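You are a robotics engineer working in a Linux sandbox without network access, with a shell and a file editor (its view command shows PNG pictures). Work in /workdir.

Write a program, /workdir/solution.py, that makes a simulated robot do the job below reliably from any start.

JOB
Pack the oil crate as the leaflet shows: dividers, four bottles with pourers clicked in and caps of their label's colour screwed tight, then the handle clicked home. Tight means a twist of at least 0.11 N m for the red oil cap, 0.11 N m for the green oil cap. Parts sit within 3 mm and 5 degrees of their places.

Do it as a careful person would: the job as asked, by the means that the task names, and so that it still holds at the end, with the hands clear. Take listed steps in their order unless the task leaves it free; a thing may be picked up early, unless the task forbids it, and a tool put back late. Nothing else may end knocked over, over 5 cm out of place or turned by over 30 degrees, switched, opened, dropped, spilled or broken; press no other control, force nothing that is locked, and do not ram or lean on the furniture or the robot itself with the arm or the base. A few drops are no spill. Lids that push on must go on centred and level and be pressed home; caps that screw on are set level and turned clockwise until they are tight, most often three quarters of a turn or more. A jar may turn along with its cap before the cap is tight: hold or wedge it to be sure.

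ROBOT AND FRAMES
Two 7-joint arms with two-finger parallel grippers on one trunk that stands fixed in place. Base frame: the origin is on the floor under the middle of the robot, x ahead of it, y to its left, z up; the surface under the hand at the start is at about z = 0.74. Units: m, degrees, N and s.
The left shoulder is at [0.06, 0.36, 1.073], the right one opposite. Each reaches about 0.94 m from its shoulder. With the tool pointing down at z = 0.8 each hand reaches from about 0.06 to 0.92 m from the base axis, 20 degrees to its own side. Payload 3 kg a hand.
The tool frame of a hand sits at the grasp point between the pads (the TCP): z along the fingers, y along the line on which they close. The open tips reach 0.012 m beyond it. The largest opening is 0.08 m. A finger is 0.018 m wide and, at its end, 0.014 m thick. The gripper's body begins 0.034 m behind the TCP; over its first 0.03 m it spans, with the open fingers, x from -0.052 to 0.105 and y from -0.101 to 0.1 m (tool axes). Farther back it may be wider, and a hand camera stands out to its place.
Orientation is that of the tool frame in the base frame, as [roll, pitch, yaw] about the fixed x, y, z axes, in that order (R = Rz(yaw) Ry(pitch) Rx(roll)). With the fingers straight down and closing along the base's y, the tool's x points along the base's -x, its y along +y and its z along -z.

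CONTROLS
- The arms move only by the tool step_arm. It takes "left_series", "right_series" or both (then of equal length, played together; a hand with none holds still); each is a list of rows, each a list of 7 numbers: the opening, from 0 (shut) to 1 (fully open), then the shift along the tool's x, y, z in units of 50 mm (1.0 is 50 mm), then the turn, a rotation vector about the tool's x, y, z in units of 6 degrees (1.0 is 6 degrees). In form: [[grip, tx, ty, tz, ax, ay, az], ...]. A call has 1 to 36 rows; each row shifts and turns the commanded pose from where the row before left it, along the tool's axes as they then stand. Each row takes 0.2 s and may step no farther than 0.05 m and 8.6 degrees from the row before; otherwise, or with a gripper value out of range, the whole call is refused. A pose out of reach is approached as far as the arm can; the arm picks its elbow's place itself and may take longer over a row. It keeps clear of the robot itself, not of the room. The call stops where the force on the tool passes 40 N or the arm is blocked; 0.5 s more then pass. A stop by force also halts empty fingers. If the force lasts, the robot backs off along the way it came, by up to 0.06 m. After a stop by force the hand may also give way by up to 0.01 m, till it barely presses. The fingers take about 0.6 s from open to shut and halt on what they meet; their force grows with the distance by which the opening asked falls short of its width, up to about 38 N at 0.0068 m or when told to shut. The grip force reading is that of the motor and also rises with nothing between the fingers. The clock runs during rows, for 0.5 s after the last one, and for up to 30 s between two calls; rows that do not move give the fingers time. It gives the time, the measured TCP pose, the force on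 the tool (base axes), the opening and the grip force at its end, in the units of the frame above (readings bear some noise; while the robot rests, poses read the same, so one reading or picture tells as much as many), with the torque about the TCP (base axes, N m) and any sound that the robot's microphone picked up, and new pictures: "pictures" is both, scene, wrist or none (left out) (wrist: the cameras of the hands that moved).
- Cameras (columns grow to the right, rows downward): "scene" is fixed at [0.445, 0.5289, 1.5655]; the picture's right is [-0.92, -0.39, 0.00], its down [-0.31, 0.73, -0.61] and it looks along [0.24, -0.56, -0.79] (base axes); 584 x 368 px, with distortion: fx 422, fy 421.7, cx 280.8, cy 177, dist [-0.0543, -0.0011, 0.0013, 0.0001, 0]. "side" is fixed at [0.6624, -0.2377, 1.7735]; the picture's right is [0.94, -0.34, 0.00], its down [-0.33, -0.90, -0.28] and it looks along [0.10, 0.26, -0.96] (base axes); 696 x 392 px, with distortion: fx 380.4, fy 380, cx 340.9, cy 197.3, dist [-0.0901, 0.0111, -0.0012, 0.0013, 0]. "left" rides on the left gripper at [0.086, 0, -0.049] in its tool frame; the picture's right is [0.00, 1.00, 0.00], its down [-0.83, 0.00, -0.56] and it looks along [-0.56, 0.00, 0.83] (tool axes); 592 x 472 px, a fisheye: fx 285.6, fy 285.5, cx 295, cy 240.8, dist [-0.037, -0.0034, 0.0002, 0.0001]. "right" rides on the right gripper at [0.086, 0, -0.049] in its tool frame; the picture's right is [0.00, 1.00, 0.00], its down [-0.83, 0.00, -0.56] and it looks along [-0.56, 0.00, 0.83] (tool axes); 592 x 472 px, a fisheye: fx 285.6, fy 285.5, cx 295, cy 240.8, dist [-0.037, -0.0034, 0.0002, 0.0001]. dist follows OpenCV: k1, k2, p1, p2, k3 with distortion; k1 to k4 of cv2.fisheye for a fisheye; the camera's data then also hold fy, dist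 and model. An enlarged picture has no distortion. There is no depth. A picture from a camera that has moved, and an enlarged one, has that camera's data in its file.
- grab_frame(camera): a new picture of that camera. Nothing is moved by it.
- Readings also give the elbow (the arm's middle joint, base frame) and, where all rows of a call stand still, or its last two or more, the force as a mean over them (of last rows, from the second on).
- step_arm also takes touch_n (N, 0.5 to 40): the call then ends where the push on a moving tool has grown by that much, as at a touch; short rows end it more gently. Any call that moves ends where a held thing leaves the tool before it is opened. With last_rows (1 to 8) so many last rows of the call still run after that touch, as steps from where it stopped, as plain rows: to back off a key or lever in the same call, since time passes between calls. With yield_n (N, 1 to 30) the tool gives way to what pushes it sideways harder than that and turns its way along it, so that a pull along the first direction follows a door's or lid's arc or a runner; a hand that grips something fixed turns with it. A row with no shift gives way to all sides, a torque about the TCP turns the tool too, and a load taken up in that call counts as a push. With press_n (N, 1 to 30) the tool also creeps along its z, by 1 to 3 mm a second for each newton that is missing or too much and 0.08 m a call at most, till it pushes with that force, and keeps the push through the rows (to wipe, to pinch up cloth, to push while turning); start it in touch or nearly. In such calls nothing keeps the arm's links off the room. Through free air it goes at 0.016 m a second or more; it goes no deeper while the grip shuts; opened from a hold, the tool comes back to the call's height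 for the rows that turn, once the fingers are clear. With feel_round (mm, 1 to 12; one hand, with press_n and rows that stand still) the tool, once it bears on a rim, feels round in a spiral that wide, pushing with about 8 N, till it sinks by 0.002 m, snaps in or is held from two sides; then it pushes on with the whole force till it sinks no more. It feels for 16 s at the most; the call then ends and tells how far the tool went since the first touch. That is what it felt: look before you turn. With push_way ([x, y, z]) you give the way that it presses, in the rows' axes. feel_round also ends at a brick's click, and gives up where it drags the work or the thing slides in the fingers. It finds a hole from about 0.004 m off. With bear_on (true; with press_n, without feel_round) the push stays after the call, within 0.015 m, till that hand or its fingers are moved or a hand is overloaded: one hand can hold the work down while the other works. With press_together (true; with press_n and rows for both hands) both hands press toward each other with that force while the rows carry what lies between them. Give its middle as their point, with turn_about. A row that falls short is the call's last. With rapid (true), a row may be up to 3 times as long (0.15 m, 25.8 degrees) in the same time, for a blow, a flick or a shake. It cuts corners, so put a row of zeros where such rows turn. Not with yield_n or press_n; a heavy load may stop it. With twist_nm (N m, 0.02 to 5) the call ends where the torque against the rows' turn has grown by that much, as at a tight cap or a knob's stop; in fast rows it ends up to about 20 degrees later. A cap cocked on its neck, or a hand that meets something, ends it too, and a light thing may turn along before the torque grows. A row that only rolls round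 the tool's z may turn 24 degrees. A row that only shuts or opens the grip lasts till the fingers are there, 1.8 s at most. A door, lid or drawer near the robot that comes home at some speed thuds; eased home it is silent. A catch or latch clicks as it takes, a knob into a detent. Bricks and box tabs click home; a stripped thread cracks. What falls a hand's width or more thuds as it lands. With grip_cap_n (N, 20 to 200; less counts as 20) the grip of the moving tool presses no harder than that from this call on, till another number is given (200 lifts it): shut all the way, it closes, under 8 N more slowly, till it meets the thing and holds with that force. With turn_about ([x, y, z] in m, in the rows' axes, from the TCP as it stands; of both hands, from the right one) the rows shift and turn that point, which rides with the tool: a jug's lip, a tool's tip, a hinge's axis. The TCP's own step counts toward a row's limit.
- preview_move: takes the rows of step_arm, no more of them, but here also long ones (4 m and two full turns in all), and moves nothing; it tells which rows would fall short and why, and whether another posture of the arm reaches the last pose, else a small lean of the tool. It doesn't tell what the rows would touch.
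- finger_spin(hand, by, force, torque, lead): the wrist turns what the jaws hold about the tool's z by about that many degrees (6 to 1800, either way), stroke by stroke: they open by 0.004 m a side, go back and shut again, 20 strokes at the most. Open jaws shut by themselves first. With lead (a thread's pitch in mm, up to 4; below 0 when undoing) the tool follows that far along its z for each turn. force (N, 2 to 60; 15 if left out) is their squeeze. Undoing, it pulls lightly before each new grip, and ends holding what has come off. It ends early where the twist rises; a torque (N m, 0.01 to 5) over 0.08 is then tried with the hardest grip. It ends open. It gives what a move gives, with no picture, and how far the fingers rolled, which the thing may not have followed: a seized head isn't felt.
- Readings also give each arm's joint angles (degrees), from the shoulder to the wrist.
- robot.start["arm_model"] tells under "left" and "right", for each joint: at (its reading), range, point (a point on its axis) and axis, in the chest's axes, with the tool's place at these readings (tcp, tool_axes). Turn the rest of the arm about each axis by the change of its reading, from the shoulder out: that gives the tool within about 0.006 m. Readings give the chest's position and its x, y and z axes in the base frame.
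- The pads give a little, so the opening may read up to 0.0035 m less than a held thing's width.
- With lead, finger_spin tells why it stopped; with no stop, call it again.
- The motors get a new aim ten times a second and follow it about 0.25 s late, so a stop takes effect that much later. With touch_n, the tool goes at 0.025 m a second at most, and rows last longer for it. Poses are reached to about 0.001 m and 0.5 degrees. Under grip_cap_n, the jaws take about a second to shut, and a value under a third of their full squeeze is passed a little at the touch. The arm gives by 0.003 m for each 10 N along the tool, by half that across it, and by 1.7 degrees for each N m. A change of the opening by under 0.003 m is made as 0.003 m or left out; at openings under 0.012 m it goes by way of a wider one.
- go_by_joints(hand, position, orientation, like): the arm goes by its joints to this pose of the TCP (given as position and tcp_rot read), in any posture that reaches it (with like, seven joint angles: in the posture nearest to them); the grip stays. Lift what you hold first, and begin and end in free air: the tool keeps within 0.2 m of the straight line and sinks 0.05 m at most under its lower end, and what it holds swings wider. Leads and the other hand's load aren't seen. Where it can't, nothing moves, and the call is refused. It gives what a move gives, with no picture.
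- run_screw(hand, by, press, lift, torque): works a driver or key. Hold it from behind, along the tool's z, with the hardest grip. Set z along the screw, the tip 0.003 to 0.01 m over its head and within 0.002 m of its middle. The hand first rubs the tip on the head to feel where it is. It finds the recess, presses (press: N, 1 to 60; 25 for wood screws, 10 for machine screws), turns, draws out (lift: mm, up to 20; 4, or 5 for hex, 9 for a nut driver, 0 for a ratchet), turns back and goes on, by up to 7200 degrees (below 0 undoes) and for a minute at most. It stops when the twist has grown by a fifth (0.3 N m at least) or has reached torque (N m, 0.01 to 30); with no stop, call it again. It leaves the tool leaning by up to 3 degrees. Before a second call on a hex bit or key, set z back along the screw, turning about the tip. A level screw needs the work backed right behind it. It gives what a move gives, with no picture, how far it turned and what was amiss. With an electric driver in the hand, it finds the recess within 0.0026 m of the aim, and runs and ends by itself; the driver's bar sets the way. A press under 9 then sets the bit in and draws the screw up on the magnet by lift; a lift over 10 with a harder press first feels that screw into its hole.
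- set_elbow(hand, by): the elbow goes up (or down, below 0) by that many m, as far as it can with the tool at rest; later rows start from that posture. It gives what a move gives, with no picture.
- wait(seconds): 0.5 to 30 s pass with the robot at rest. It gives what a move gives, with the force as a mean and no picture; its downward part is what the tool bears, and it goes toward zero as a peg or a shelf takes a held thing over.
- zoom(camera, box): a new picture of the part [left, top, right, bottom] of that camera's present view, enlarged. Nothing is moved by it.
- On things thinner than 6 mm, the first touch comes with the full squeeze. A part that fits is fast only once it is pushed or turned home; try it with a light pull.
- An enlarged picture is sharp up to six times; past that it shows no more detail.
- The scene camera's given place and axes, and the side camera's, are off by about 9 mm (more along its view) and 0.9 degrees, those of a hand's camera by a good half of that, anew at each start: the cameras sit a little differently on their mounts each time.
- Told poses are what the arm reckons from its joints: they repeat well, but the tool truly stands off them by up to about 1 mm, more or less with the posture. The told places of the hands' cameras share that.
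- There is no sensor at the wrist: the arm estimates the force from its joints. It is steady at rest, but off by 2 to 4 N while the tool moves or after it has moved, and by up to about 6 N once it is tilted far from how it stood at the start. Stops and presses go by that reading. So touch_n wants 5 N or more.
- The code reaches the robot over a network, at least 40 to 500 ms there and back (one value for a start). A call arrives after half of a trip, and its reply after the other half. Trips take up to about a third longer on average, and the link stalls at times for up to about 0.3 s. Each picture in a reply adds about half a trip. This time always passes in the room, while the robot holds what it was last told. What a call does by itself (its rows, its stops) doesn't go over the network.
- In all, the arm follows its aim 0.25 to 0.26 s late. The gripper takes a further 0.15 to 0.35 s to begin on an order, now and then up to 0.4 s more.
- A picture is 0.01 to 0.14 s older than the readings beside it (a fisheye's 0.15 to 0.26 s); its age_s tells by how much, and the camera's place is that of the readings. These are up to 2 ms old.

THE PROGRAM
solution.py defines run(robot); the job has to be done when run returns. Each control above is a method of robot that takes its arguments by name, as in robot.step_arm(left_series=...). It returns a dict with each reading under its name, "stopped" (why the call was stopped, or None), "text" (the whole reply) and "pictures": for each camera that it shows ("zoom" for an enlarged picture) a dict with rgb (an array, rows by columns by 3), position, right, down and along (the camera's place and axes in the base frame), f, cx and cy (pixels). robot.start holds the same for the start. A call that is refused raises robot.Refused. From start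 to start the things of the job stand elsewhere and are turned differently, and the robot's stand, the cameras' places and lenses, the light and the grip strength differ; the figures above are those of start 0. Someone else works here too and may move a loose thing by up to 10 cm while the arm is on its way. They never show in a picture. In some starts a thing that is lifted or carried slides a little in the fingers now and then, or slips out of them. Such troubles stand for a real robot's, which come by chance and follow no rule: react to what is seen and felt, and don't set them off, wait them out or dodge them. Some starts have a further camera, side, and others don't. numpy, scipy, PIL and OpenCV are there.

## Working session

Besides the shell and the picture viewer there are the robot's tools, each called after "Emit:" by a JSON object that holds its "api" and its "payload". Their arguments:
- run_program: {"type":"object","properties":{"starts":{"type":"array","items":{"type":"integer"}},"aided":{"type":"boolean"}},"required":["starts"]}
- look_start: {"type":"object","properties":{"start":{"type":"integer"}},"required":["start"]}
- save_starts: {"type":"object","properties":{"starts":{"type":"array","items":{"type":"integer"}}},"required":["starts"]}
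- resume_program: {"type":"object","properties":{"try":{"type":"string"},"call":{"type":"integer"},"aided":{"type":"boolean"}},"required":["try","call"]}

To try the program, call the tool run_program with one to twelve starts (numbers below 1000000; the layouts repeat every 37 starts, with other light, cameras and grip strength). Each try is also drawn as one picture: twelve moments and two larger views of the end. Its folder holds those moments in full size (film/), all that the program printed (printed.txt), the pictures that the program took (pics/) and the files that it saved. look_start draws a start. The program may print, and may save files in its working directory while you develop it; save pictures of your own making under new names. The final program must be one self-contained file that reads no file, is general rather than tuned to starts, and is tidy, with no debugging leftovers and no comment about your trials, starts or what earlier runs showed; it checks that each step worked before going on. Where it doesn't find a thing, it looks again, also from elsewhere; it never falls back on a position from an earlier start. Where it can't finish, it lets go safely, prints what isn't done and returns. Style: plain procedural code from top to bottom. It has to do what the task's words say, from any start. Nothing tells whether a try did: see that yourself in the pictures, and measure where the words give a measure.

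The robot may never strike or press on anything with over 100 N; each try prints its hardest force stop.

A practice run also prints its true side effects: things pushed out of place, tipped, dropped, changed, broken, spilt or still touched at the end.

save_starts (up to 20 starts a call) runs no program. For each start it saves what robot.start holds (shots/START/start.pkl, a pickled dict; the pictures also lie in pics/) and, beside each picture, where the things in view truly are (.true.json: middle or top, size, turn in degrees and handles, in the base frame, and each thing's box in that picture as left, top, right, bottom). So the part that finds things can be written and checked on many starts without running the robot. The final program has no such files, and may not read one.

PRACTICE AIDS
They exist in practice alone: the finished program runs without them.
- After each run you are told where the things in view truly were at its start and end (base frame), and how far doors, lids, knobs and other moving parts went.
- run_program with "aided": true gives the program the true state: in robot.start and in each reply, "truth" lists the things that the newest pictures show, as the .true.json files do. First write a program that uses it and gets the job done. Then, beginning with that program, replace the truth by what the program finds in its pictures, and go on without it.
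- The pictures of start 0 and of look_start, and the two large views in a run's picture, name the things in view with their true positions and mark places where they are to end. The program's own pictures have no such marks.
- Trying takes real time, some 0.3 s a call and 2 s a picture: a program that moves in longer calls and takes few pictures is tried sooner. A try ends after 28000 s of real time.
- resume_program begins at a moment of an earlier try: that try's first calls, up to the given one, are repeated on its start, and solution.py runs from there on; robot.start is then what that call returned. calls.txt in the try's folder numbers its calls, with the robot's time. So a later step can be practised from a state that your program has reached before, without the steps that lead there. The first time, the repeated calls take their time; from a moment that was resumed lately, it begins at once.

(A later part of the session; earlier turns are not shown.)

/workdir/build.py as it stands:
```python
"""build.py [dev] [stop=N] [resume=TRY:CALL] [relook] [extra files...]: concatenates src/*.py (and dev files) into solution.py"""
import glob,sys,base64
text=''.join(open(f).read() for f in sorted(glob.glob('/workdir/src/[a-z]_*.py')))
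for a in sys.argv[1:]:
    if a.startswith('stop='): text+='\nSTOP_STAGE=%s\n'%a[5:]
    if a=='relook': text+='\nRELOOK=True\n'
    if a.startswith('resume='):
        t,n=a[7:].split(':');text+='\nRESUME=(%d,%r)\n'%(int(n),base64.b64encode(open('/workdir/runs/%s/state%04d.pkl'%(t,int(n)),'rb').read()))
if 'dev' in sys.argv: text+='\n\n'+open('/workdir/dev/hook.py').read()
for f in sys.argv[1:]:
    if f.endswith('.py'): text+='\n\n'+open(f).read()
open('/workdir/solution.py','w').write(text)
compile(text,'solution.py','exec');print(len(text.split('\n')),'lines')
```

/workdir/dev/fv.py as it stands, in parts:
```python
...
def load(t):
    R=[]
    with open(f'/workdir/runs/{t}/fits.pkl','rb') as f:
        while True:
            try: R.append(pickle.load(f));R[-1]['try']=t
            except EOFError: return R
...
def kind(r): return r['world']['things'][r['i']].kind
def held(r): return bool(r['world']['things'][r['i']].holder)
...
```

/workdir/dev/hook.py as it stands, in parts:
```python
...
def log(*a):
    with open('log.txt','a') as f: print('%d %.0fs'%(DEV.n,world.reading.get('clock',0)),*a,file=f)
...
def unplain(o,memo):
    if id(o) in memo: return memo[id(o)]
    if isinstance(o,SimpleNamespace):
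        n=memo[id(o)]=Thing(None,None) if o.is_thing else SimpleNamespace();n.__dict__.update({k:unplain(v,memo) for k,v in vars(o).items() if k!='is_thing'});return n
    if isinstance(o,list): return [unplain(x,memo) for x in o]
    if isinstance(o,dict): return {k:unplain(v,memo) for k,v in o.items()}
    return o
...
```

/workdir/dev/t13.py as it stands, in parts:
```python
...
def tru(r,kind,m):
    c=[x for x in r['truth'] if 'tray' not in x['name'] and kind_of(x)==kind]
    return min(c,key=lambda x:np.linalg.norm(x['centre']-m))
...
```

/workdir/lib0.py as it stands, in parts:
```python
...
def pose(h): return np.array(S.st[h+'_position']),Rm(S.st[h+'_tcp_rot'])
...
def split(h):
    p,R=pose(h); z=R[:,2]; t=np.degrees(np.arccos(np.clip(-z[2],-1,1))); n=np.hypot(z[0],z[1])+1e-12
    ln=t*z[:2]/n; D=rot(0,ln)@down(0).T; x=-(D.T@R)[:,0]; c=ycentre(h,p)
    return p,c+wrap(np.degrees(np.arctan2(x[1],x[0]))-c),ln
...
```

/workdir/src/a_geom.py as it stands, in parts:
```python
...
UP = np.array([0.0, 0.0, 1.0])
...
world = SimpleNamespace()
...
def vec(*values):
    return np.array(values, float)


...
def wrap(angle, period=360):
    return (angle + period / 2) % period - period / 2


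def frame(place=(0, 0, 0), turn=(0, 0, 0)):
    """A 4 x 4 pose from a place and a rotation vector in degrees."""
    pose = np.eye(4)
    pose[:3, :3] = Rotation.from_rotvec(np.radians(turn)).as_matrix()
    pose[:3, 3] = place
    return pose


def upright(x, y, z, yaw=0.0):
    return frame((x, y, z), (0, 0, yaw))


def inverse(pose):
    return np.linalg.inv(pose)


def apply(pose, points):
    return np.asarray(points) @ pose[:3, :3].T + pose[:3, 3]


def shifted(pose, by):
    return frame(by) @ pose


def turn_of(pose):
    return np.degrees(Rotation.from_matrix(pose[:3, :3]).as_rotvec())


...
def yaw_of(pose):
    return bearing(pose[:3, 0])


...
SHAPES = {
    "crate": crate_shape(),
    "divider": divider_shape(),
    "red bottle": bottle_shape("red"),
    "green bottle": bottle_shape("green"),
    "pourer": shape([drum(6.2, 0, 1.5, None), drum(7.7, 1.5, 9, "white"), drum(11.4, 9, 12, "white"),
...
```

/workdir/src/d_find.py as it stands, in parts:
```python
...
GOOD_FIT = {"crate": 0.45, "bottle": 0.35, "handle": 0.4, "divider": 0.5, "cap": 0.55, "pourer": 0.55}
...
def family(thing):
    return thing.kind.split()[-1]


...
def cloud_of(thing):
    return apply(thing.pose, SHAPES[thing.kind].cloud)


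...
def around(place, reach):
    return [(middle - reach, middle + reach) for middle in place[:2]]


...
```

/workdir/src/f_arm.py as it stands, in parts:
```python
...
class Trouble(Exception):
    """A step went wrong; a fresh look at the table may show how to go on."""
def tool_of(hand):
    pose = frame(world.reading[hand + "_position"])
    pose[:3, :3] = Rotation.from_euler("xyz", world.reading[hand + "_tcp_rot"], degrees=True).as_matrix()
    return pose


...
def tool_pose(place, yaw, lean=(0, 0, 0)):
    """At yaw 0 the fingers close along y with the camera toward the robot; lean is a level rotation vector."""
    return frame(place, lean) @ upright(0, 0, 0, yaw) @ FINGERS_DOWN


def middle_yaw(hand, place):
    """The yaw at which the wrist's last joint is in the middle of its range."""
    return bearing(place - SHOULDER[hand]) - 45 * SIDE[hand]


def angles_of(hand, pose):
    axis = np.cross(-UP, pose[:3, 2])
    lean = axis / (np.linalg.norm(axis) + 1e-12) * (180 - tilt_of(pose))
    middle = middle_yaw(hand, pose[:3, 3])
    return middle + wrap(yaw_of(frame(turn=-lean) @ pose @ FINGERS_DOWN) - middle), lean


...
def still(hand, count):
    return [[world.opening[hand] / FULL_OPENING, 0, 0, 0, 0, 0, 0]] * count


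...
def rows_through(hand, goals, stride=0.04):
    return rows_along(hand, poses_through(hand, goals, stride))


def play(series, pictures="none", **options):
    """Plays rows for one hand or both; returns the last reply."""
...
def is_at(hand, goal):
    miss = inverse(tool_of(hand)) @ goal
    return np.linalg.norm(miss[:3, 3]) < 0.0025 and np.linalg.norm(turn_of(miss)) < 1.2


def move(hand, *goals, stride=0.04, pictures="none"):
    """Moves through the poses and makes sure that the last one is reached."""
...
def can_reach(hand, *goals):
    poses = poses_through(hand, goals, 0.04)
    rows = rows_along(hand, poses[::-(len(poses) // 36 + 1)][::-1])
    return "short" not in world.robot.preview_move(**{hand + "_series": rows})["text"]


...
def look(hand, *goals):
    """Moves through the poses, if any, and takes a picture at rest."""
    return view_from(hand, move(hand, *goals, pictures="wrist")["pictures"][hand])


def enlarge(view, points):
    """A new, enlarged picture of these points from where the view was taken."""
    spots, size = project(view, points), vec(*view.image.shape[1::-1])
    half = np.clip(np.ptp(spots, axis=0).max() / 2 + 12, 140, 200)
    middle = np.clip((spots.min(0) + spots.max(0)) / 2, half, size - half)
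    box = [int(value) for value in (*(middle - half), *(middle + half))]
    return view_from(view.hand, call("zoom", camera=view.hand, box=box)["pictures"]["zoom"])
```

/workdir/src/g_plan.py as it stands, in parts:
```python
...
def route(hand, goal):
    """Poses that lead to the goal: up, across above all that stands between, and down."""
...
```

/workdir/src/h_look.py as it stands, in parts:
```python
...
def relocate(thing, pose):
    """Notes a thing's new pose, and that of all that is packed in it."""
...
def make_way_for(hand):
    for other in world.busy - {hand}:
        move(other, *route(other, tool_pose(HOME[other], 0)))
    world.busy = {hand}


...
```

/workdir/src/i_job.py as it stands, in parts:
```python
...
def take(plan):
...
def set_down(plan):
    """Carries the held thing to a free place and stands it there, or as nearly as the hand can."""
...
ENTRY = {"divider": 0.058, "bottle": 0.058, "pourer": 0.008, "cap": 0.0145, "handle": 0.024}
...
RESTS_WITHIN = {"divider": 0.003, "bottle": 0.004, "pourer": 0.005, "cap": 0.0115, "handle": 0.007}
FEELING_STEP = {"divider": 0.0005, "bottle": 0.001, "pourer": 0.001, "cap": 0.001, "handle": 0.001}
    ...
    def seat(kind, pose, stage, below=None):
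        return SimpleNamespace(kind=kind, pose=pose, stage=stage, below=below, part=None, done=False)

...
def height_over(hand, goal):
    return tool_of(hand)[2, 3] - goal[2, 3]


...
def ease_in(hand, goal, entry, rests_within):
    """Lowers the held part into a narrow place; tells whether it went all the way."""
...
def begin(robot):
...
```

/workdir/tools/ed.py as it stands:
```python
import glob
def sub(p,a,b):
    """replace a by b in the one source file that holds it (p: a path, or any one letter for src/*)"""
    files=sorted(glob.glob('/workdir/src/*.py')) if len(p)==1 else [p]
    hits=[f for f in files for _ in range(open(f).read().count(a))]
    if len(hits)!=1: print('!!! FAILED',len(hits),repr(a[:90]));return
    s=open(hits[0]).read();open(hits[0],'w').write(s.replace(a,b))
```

```bash
cd /workdir/dev && cat > t23.py <<'EOF'
"""held parts at the first in-hand measurement: truth and fit in the tool's axes"""
from t13 import *
fam=sys.argv[1];rows=[]
for tr in sorted(sum([glob.glob('/workdir/runs/%s_*'%a) for a in sys.argv[2:]],[])):
    tr=tr.split('/')[-1];R=load(tr);last=-9
    for n in sorted({r['n'] for r in R if held(r) and fam in kind(r)}):
        first=n-last>7;last=n
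        if not first: continue
        G=[r for r in R if r['n']==n and held(r)];g=G[0]
        w=unplain(g['world'],{});t=w['things'][g['i']];h=t.holder;T=w['aim'][h].copy();T[:3,3]=g['views'][0][2]
        m=SHAPES[t.kind].middle;prior=apply(t.grip,m);fit=apply(g['result'][0],m);x=tru(g,t.kind,apply(T,fit));true=apply(inverse(T),x['centre'])
        rows.append(np.r_[(true-prior)*1e3,(fit-prior)*1e3,turn_of(g['result'][0]@inverse(t.grip))[1],x['tilt'],g['result'][1]])
v=np.array(rows);np.set_printoptions(precision=2);print(v[:,[0,3,2,5,6,7,8]][np.argsort(v[:,0])][::2]);print(v.mean(0),v.std(0),np.corrcoef(v[:,0],v[:,3])[0,1],(v[:,3]-v[:,0]).std())
EOF
python t23.py cap 033; python t23.py pourer 033 | tail -1
```

```text
[[-0.55 -2.83 -2.8   0.11  2.51  0.    0.61]
 [-0.4  -1.44  0.7   0.03  0.83  0.    0.69]
 [-0.17 -1.35 -0.5  -0.11  1.05  0.    0.64]
 [-0.14 -0.02  1.    0.08  0.78  1.    0.77]
 [-0.13 -0.91 -0.3  -0.02  1.35  0.    0.53]
 [ 0.1  -0.79  0.9  -0.04  0.66  0.    0.72]
 [ 0.13 -0.45 -0.    0.   -0.16  1.    0.84]
 [ 0.19 -0.36 -0.4  -0.1   0.47  1.    0.78]
 [ 0.3  -0.15  0.4   0.21  0.12  0.    0.8 ]
 [ 0.56 -1.4  -1.6  -0.28  0.94  0.    0.7 ]
 [ 0.64  0.41 -0.1   0.04  0.32  0.    0.65]
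 [ 0.72  0.04  1.3   0.24  0.14  0.    0.84]
 [ 0.95  0.69  0.7  -0.33  0.35  0.    0.81]
 [ 0.99  0.32  0.7  -0.05 -0.06  0.    0.68]
 [ 1.03 -0.08 -0.3   0.03  0.31  0.    0.82]
 [ 1.19 -1.37 -1.5  -0.15  0.97  0.    0.63]
 [ 1.91  0.27 -0.88 -0.1   1.38  0.    0.59]
 [ 2.19 -0.02 -1.6  -0.06  2.26  0.    0.57]]
[ 0.58 -0.16  0.12 -0.18  0.07 -0.02  0.51  0.14  0.69] [0.79 0.49 1.17 1.08 0.14 0.12 1.   0.35 0.1 ] 0.4501886547346386 1.0131290351627527
[ 0.54 -0.1   0.2   0.19  0.12 -0.33  1.05  0.58  0.75] [0.85 0.51 0.62 0.76 0.09 0.58 0.53 0.49 0.05] 0.8471578747061553 0.4514489920012157
```

```bash
cd /workdir/dev && cat > t24.py <<'EOF'
from t13 import *
fam=sys.argv[1]
for tr in sorted(sum([glob.glob('/workdir/runs/%s_*'%a) for a in sys.argv[2:]],[])):
    tr=tr.split('/')[-1];R=load(tr);last=-9;L=open(f'/workdir/runs/{tr}/log.txt').read()
    for n in sorted({r['n'] for r in R if held(r) and fam in kind(r)}):
        first=n-last>7;last=n
        if not first: continue
        G=[r for r in R if r['n']==n and held(r)];g=G[0]
        w=unplain(g['world'],{});t=w['things'][g['i']];h=t.holder;T=w['aim'][h].copy();T[:3,3]=g['views'][0][2]
        m=SHAPES[t.kind].middle;prior=apply(t.grip,m);fit=apply(g['result'][0],m);x=tru(g,t.kind,apply(T,fit));true=apply(inverse(T),x['centre'])
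        z=[float(b) for a,b in re.findall(r'^(\d+) \d+s\s+[lr]\s+\{\'touch_n\': 8\} \[\S+ \S+ (\S+)\]',L,re.M) if int(a)<n][-1]
        print(tr[-7:],n,h[0],'true dz %.1f'%((true-prior)[2]*1e3),'origin z %.4f'%t.origin[2,3],'pick z %.4f'%z,'aim-told %.1f'%((w['aim'][h][2,3]-T[2,3])*1e3),'fit dx err %.1f'%((fit-true)[0]*1e3),t.origin[:2,3].round(2))
EOF
python t24.py cap 033 | sort -k6 -n | cut -c1-120
```

```text
start19 263 r true dz -2.8 origin z 0.7398 pick z 0.7649 aim-told 1.8 fit dx err -2.3 [ 0.52 -0.01]
_start5 230 l true dz -1.6 origin z 0.7449 pick z 0.7708 aim-told 1.0 fit dx err -2.0 [0.5 0.3]
start21 336 r true dz -1.6 origin z 0.7450 pick z 0.7707 aim-told 0.7 fit dx err -2.2 [ 0.62 -0.31]
start19 340 l true dz -1.5 origin z 0.7401 pick z 0.7659 aim-told 0.8 fit dx err -2.6 [0.45 0.18]
start19 292 r true dz -1.0 origin z 0.7448 pick z 0.7713 aim-told 0.2 fit dx err -0.4 [ 0.53 -0.32]
start18 344 r true dz -0.9 origin z 0.7399 pick z 0.7672 aim-told -0.0 fit dx err -1.6 [ 0.63 -0.09]
start27 268 l true dz -0.9 origin z 0.7399 pick z 0.7670 aim-told -0.1 fit dx err -0.9 [ 0.51 -0.1 ]
start25 350 r true dz -0.8 origin z 0.7450 pick z 0.7716 aim-told 0.2 fit dx err -1.6 [ 0.52 -0.36]
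start22 253 r true dz -0.5 origin z 0.7452 pick z 0.7712 aim-told 0.4 fit dx err -1.2 [ 0.62 -0.29]
_start5 316 r true dz -0.4 origin z 0.7451 pick z 0.7724 aim-told 0.3 fit dx err -1.0 [ 0.49 -0.25]
start24 259 l true dz -0.4 origin z 0.7451 pick z 0.7718 aim-told -0.5 fit dx err -0.6 [0.62 0.13]
start25 420 l true dz -0.4 origin z 0.7453 pick z 0.7719 aim-told -0.1 fit dx err -2.0 [0.56 0.16]
start27 297 l true dz -0.4 origin z 0.7450 pick z 0.7718 aim-told 0.3 fit dx err -1.9 [0.5  0.15]
_start5 271 l true dz -0.3 origin z 0.7450 pick z 0.7720 aim-told 0.6 fit dx err -1.1 [ 0.52 -0.14]
start24 295 l true dz -0.3 origin z 0.7451 pick z 0.7716 aim-told 0.2 fit dx err -0.8 [ 0.62 -0.19]
start23 328 r true dz -0.1 origin z 0.7449 pick z 0.7717 aim-told 0.0 fit dx err -0.2 [ 0.64 -0.32]
start21 270 l true dz -0.0 origin z 0.7400 pick z 0.7666 aim-told 0.3 fit dx err -1.9 [0.55 0.41]
start27 239 l true dz -0.0 origin z 0.7451 pick z 0.7728 aim-told 0.0 fit dx err -0.6 [0.58 0.24]
_start5 201 l true dz 0.2 origin z 0.7449 pick z 0.7720 aim-told -0.2 fit dx err 0.2 [0.54 0.21]
start22 222 r true dz 0.4 origin z 0.7403 pick z 0.7679 aim-told 0.4 fit dx err -0.4 [ 0.56 -0.27]
start18 315 r true dz 0.5 origin z 0.7453 pick z 0.7733 aim-told -2.2 fit dx err 0.3 [ 0.69 -0.39]
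start22 319 l true dz 0.5 origin z 0.7452 pick z 0.7723 aim-told 0.4 fit dx err -1.3 [0.6  0.05]
start24 230 l true dz 0.6 origin z 0.7401 pick z 0.7674 aim-told -0.4 fit dx err -1.3 [0.55 0.28]
start18 249 l true dz 0.7 origin z 0.7452 pick z 0.7728 aim-told -0.1 fit dx err -1.0 [0.6 0.3]
start23 298 l true dz 0.7 origin z 0.7451 pick z 0.7724 aim-told 0.3 fit dx err -0.4 [0.67 0.34]
start25 391 l true dz 0.7 origin z 0.7403 pick z 0.7679 aim-told 0.1 fit dx err -0.3 [0.64 0.33]
start27 327 r true dz 0.7 origin z 0.7449 pick z 0.7731 aim-told -0.2 fit dx err -0.7 [ 0.49 -0.44]
start25 321 r true dz 0.8 origin z 0.7452 pick z 0.7733 aim-told -0.5 fit dx err -0.1 [ 0.59 -0.26]
start18 278 l true dz 0.9 origin z 0.7452 pick z 0.7727 aim-told 0.4 fit dx err -0.9 [0.62 0.15]
start24 348 r true dz 0.9 origin z 0.7449 pick z 0.7732 aim-told -1.2 fit dx err 0.5 [ 0.72 -0.37]
start21 241 l true dz 1.0 origin z 0.7451 pick z 0.7728 aim-told -0.3 fit dx err -0.1 [0.66 0.25]
start23 269 l true dz 1.0 origin z 0.7452 pick z 0.7722 aim-told -0.3 fit dx err 0.1 [0.66 0.16]
start23 363 r true dz 1.2 origin z 0.7450 pick z 0.7730 aim-told -0.1 fit dx err -0.1 [ 0.67 -0.17]
start19 217 l true dz 1.3 origin z 0.7452 pick z 0.7729 aim-told -0.4 fit dx err -0.7 [0.54 0.32]
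start22 290 l true dz 2.3 origin z 0.7451 pick z 0.7745 aim-told -1.6 fit dx err 0.7 [0.64 0.2 ]
start21 300 r true dz 3.8 origin z 0.7453 pick z 0.7736 aim-told -0.7 fit dx err 2.8 [ 0.75 -0.21]
```

```bash
cd /workdir/dev && cat > t25.py <<'EOF'
from t13 import *
rows=[]
for tr in sys.argv[1:]:
    R=load(tr);last=-9;o=[]
    for r in R:
        if r['n']==last: continue
        last=r['n'];h=r['views'][0][1];A=r['world']['aim'][h];d=(A[:3,3]-r['views'][0][2])*1e3
        if abs(d).max()<5: rows.append(d);o.append('%d%s%s'%(r['n'],h[0],d.round(1)))
    if len(sys.argv)<3: print(*o)
v=np.array(rows);print(v.mean(0),v.std(0),np.percentile(abs(v),[50,90,99],axis=0))
EOF
python t25.py 033_start19 | tr -s ' ' | cut -c1-3000;python t25.py 033_start18 033_start21 033_start22 033_start23 033_start24 033_start25 033_start27
```

```text
10l[-0.7 0.2 0.3] 16l[-0.1 0.2 0.7] 21l[ 0. 0.1 -0. ] 22l[-0.3 -0.1 -0.1] 27l[-0.9 0.4 -0.5] 28l[-1.1 -0. -1.2] 38l[ 0.5 -0. 0.6] 39l[ 1.1 0. -0.6] 44l[1. 0.2 0.3] 45l[ 0.8 0.5 -0.2] 54l[ 0.2 -0.5 0.6] 55l[ 0.3 -0.3 0.3] 60l[-0.4 -0.5 0.2] 61l[-0.1 -0.5 0.1] 62l[-0.1 -0.5 0.1] 71l[ 0.1 0.2 -0.1] 72l[-0.9 0.5 -0.4] 77l[-0.6 -0. -0.2] 78l[-0.4 0.2 0.1] 79l[-0.4 0.2 0.1] 89l[0.6 0.6 0.3] 90l[ 0.2 0.6 -0.3] 95l[-0.1 0.7 0.5] 96l[-0.1 0.8 0.5] 97l[-0.1 0.8 0.5] 106l[ 0.2 0.3 -0. ] 108r[-0.2 -0.5 -1.6] 113r[-0.5 0.2 -2.2] 114r[-0.7 -0.3 -2. ] 115r[-0.7 -0.3 -2. ] 125r[ 0.3 0.2 -0.1] 127r[ 0.9 -0.6 0.4] 132r[0.1 0.3 0.8] 133r[0.1 0.5 0.5] 134r[0.1 0.5 0.5] 145r[-0.3 0.1 0.4] 147r[0.3 0.2 0.5] 152r[-0.6 0.5 0.1] 153r[-0.2 0.4 0.2] 154r[-0.2 0.4 0.2] 165r[-0. -0.5 -1. ] 167r[0.1 0.7 0.5] 172r[ 0.4 -0.3 -0.6] 173r[ 0.3 -1.1 -0.6] 174r[ 0.3 -1.1 -0.6] 185r[0. 0.6 0.1] 189l[ 0.6 0.9 -1.1] 195l[-0.4 0.3 0.3] 196l[ 0.4 -0.2 0.1] 197l[ 0.4 -0.2 0.1] 208l[-0.1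 -0.3 0.3] 210l[ 0.4 -0.2 -1.2] 215l[-0.3 0.1 -0.2] 216l[-0.2 -0.1 -0.4] 217l[-0.2 -0.1 -0.4] 244l[-0.1 0.2 0.6] 246l[ 0.1 -0.9 0.1] 256r[0.4 0.9 2.1] 261r[-0.3 0.3 2.3] 262r[0.1 0.3 1.8] 263r[0.1 0.3 1.8] 283r[-0.3 -0.1 0.6] 285r[0.3 0.2 0.4] 290r[-0.5 -0.1 0.6] 291r[-0.6 0.1 0.2] 292r[-0.6 0.1 0.2] 319r[-0.9 -0.8 0.8] 321r[ 0.2 0.3 -0.1] 332l[-0.5 1.5 -1.1] 338l[0.4 0.5 1. ] 339l[0.3 0.2 0.8] 340l[0.3 0.2 0.8] 344l[-0.2 -0.4 0.5] 345l[-0.2 -0.4 0.5] 372l[-0.6 0.2 0.6] 374r[ 1.1 -1.2 -0.6] 380r[-0.6 0.5 0.8] 381r[-0.7 0.2 0.2] 382r[-0.7 0.2 0.2] 393r[-0.4 -0.2 0.1]
[-0.064 0.077 0.104] [0.472 0.478 0.793] [[0.317 0.312 0.477]
 [0.833 0.778 1.274]
 [1.087 1.224 2.191]]
[0.027 0.005 0.112] [0.627 0.516 0.59 ] [[0.39  0.323 0.384]
 [0.995 0.893 0.936]
 [2.02  1.329 1.7  ]]
```

```bash
cd /workdir && cat > exp8.py <<'EOF'
def run(robot):
    begin(robot);h='left'
    move(h,tool_pose((0.65,0.1,1.0),30))
    for d in ((0.0003,0,0),(0,0.0003,0),(0,0,0.0003)):
        o=[]
        for k in range(9):
            move(h,shifted(world.aim[h],d));o.append(((tool_of(h)[:3,3]-(0.65,0.1,1.0))*1e3).round(1).tolist())
        print(o)
    rng=np.random.default_rng(0);o=[]
    for k in range(14):
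        g=tool_pose(vec(0.65,0.1,1.0)+rng.uniform(-.02,.02,3),30+rng.uniform(-20,20));move(h,g)
        o.append((((g[:3,3]*1e3+.5)%1-.5).round(1).tolist(),((tool_of(h)[:3,3]-g[:3,3])*1e3).round(1).tolist()))
    print(*o,sep='\n')
    r=play({h:rows_through(h,[shifted(world.aim[h],(0,0,-.01))],.004)},touch_n=0.5);print(r['text'][:400])
EOF
python build.py exp8.py; grep -h -o "the force on the tool changed[^']*" -r runs/01*/printed.txt | sort | uniq -c | sort -rn | head -3
```

```text
1824 lines
     10 the force on the tool changed by as much as was asked; the commanded pose now lies on the row
```

Emit:
{"api": "run_program", "payload": {"starts": [4], "aided": true}}

```text
start 4: the program ran to its end; ended at 50 s after 43 calls; force stops 0; side effects: none; picture: runs/034_start4/film.png
truly, at the start (base frame, m): oil gift crate middle [0.633, 0.044, 0.773], turned 124.0 degrees; slotted divider middle [0.695, 0.285, 0.773], turned -90.0 degrees; slotted divider middle [0.74, 0.285, 0.773], turned -90.0 degrees; sesame oil bottle middle [0.646, 0.31, 0.809], turned 94.0 degrees; sesame oil bottle middle [0.603, -0.271, 0.809], turned -91.0 degrees; perilla oil bottle middle [0.588, 0.21, 0.809], turned -28.0 degrees; perilla oil bottle middle [0.618, -0.14, 0.809], turned 92.0 degrees; oil pourer middle [0.539, 0.432, 0.751], turned -157.0 degrees; red oil cap middle [0.516, 0.223, 0.76], turned -102.0 degrees; oil pourer middle [0.533, -0.247, 0.756], turned -91.0 degrees; red oil cap middle [0.511, -0.177, 0.76], turned -134.0 degrees; oil pourer middle [0.452, 0.236, 0.751], turned 53.0 degrees; green oil cap middle [0.505, 0.33, 0.76], turned 169.0 degrees; oil pourer middle [0.564, -0.181, 0.756], turned 153.0 degrees; green oil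 cap middle [0.472, -0.363, 0.755], turned -43.0 degrees; crate handle middle [0.714, -0.224, 0.825], turned -91.0 degrees
truly, at the end (base frame, m): oil gift crate middle [0.633, 0.044, 0.773], turned 124.0 degrees; slotted divider middle [0.695, 0.285, 0.773], turned -90.0 degrees; slotted divider middle [0.74, 0.285, 0.773], turned -90.0 degrees; sesame oil bottle middle [0.646, 0.31, 0.809], turned 94.0 degrees; sesame oil bottle middle [0.603, -0.271, 0.809], turned -91.0 degrees; perilla oil bottle middle [0.588, 0.21, 0.809], turned -28.0 degrees; perilla oil bottle middle [0.618, -0.14, 0.809], turned 92.0 degrees; oil pourer middle [0.539, 0.432, 0.751], turned -157.0 degrees; red oil cap middle [0.516, 0.223, 0.76], turned -102.0 degrees; oil pourer middle [0.533, -0.247, 0.756], turned -91.0 degrees; red oil cap middle [0.511, -0.177, 0.76], turned -134.0 degrees; oil pourer middle [0.452, 0.236, 0.751], turned 53.0 degrees; green oil cap middle [0.505, 0.33, 0.76], turned 169.0 degrees; oil pourer middle [0.564, -0.181, 0.756], turned 153.0 degrees; green oil cap middle [0.472, -0.363, 0.755], turned -43.0 degrees; crate handle middle [0.714, -0.224, 0.825], turned -91.0 degrees
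[[0.1, 0.6, -0.3], [0.1, 0.7, -0.3], [0.1, 0.7, -0.3], [1.2, 0.4, -0.2], [1.2, 0.4, -0.1], [1.2, 0.4, -0.2], [1.9, 0.4, 0.3], [1.9, 0.2, 0.3], [3.1, 0.9, -0.1]]
[[3.2, 0.9, 0.1], [2.3, 1.3, 0.5], [2.3, 1.3, 0.2], [2.7, 2.2, 0.2], [2.6, 2.2, 0.2], [2.6, 2.2, 0.2], [2.6, 2.2, 0.2], [2.2, 3.5, 0.3], [2.2, 3.4, 0.2]]
[[2.2, 3.4, 0.2], [2.2, 3.4, 0.2], [2.3, 3.4, 1.2], [2.2, 3.4, 1.1], [2.2, 3.4, 1.2], [2.1, 3.4, 2.4], [2.0, 3.5, 2.3], [2.0, 3.5, 2.3], [2.0, 3.5, 2.3]]
([0.5, -0.2, -0.4], [-0.3, 1.0, 0.1])
([-0.5, -0.5, 0.3], [-0.8, 0.9, 0.9])
([-0.3, 0.4, -0.4], [-0.4, 1.5, 0.7])
([0.3, 0.3, 0.2], [-0.7, -0.0, 0.6])
([-0.5, -0.3, -0.0], [-1.0, 0.4, 0.5])
([0.1, -0.0, -0.2], [-0.7, 1.6, -0.1])
([-0.4, 0.3, -0.1], [-1.0, 0.7, 0.2])
([0.4, 0.0, -0.5], [-0.3, 0.9, 0.5])
([0.4, -0.1, 0.0], [-0.7, 1.2, 0.1])
([0.4, -0.4, 0.4], [-0.5, 1.3, 0.2])
([-0.1, -0.1, -0.2], [-0.9, 1.1, 0.1])
([-0.3, -0.4, 0.1], [-0.6, 1.1, 0.5])
([0.4, 0.3, 0.5], [-0.9, 1.7, 0.0])
([0.1, 0.3, 0.4], [-1.1, 1.2, 1.0])
clock: 50.3
left_position: [0.6638, 0.0834, 0.9923]
left_tcp_rot: [179.9, 0.0, -163.9]
left_wrist_force: [0.3, 0.1, -1.2]
left_torque: [0.08, -0.12, -0.01]
left_gripper_width: 0.08
left_grip_force: 0.0
left_joint angles: [15.8, 24.6, 10.3, 96.7, -5.1, 59.2, 43.8]
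left_elbow: [0.2539, 0.29, 1.3261]
right_position: [0.4901, -0.1968, 1.1226]
right_tcp_rot: [-180.0, 0.1, -180.0]
right_wrist_force: [-1
```

```bash
cd /workdir && cp -r src src_v3 && PYTHONPATH=tools python - <<'EOF'
from ed import sub
sub('x','''def is_at(hand, goal):
    miss = inverse(tool_of(hand)) @ goal
    return np.linalg.norm(miss[:3, 3]) < 0.0025 and np.linalg.norm(turn_of(miss)) < 1.2


def move(hand, *goals, stride=0.04, pictures="none"):
    """Moves through the poses and makes sure that the last one is reached."""
    for _ in range(3):
        reply = play({hand: rows_through(hand, goals, stride) + still(hand, 2 * (pictures != "none"))}, pictures)
        if not goals or is_at(hand, goals[-1]):
            return reply
        world.aim[hand], goals = tool_of(hand), goals[-1:]
    raise Trouble(f"the {hand} arm doesn't reach its aim")
''','''def is_at(hand, goal, place_within, turn_within):
    miss = inverse(tool_of(hand)) @ goal
    return abs(miss[:3, 3]).max() < place_within and abs(turn_of(miss)).max() < turn_within


def move(hand, *goals, stride=0.04, pictures="none"):
    """Moves through the poses and makes sure that the last one is reached.

    Rows are relative, so the aim kept here is drawn halfway toward the reading each time, lest it drift.
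    """
    for _ in range(3):
        reply = play({hand: rows_through(hand, goals, stride) + still(hand, 2 * (pictures != "none"))}, pictures)
        if not goals or is_at(hand, goals[-1], 0.0025, 1.2):
            drift = inverse(world.aim[hand]) @ tool_of(hand)
            world.aim[hand] = world.aim[hand] @ frame(drift[:3, 3] / 2, turn_of(drift) / 2)
            return reply
        world.aim[hand], goals = tool_of(hand), goals[-1:]
    raise Trouble(f"the {hand} arm doesn't reach its aim")


def move_exactly(hand, goal):
    for _ in range(4):
        move(hand, goal)
        if is_at(hand, goal, 0.0006, 0.35):
            break
''')
sub('x','''    move(hand, shifted(pick, 0.7 * back))
''','''    move_exactly(hand, shifted(pick, 0.7 * back))
''')
sub('x','''    thing.holder, thing.grip, thing.origin, world.held_width[hand] = hand, inverse(plan.hold), thing.pose, plan.width
''','''    miss = inverse(tool_of(hand)) @ pick
    thing.grip = frame(miss[:3, 3] * (1, 0, 1), turn_of(miss) * (0, 1, 0)) @ inverse(plan.hold)
    thing.holder, thing.origin, world.held_width[hand] = hand, thing.pose, plan.width
''')
sub('x','''        move(hand, shifted(goal, over))
        if ease_in(hand, goal, ENTRY[kind], RESTS_WITHIN[kind]):
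            return
''','''        move_exactly(hand, shifted(goal, over))
        if ease_in(hand, goal, ENTRY[kind], RESTS_WITHIN[kind]) or height_over(hand, goal) < ENTRY[kind] - SURELY_IN:
            return
''')
sub('x','''FEELING_STEP = {"divider": 0.0005, "bottle": 0.001, "pourer": 0.001, "cap": 0.001, "handle": 0.001}
FEELING_ROUND = [(0, 0), (0, 0), (1, 0), (-1, 0), (0, 1), (0, -1), (2, 0), (-2, 0)]
ATTEMPTS = {"divider": 2, "bottle": 4, "pourer": 6, "cap": 8, "handle": 4}
''','''ATTEMPTS = {"divider": 4, "bottle": 4, "pourer": 6, "cap": 8, "handle": 4}

# Where the attempts aim, in the tool's axes, from the measured place.
FEELING_ROUND = np.array([(0, 0), (1.2, 0), (-1.2, 0), (0, 0), (0, 1), (0, -1), (2.4, 0), (-2.4, 0)]) / 1000

# A part that has gone in this deep is let go and looked at: it may have slid in the fingers and be home already.
SURELY_IN = 0.036
''')
sub('x','''# how far above the seat it may come to rest before it is made fast, and the step for feeling around.''','''# how far above the seat it may come to rest before it is made fast, and how often it is tried.''')
sub('x','''    for aside in FEELING_STEP[kind] * np.array(FEELING_ROUND[:ATTEMPTS[kind]]):''','''    for aside in FEELING_ROUND[:ATTEMPTS[kind]]:''')
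sub('x','''LOOK_FROM = {"divider": 0.012,''','''LOOK_FROM = {"divider": 0.02,''')
sub('x','''    view = look(hand)
    views = [view, enlarge(view, cloud_of(seat.part))]
    if family(seat.part) == "cap":''','''    view = look(hand)
    if family(seat.part) == "divider":
        place, (yaw, _) = world.aim[hand][:3, 3] + 0.045 * UP, angles_of(hand, world.aim[hand])
        across = tool_pose(place, yaw + np.copysign(70, middle_yaw(hand, place) - yaw))
        views = [view, look(hand, *route(hand, across))]
    else:
        views = [view, enlarge(view, cloud_of(seat.part))]
    if family(seat.part) == "cap":''')
sub('x','''# The quality of a fit from which on a thing counts as seen, and that from which on no better fit is looked for.
''','''# The quality of a fit from which on a thing counts as still there, as newly found, and as needing no better fit.
FAIR_FIT = {"crate": 0.45, "bottle": 0.33, "handle": 0.35, "divider": 0.38, "cap": 0.38, "pourer": 0.4}
''')
sub('x','''    if quality > GOOD_FIT[family(thing)]:
        relocate(thing, pose)
    return quality > GOOD_FIT[family(thing)]
''','''    if quality > FAIR_FIT[family(thing)]:
        relocate(thing, pose)
    return quality > FAIR_FIT[family(thing)]
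''')
sub('x','''        relocate(crate, upright(*found[0].pose[:2, 3], crate.pose[2, 3], yaw_of(crate.pose) + wrap(yaw_of(found[0].pose) - yaw_of(crate.pose), 180)))''','''        turn = wrap(yaw_of(found[0].pose) - yaw_of(crate.pose), 180)
        relocate(crate, upright(*found[0].pose[:3, 3], yaw_of(crate.pose) + turn))''')
sub('x','''        if plan and not plan.blockers and can_reach(plan.hand, *route(plan.hand, plan.pick), shifted(plan.put, 0.1 * UP), plan.put):
            take(plan)
            set_down(plan)
            return True''','''        if plan and not plan.blockers:
            make_way_for(plan.hand)
            if can_reach(plan.hand, *route(plan.hand, plan.pick), shifted(plan.put, 0.1 * UP), plan.put):
                take(plan)
                set_down(plan)
                return True''')
EOF
python build.py dev
```

```text
1979 lines
```

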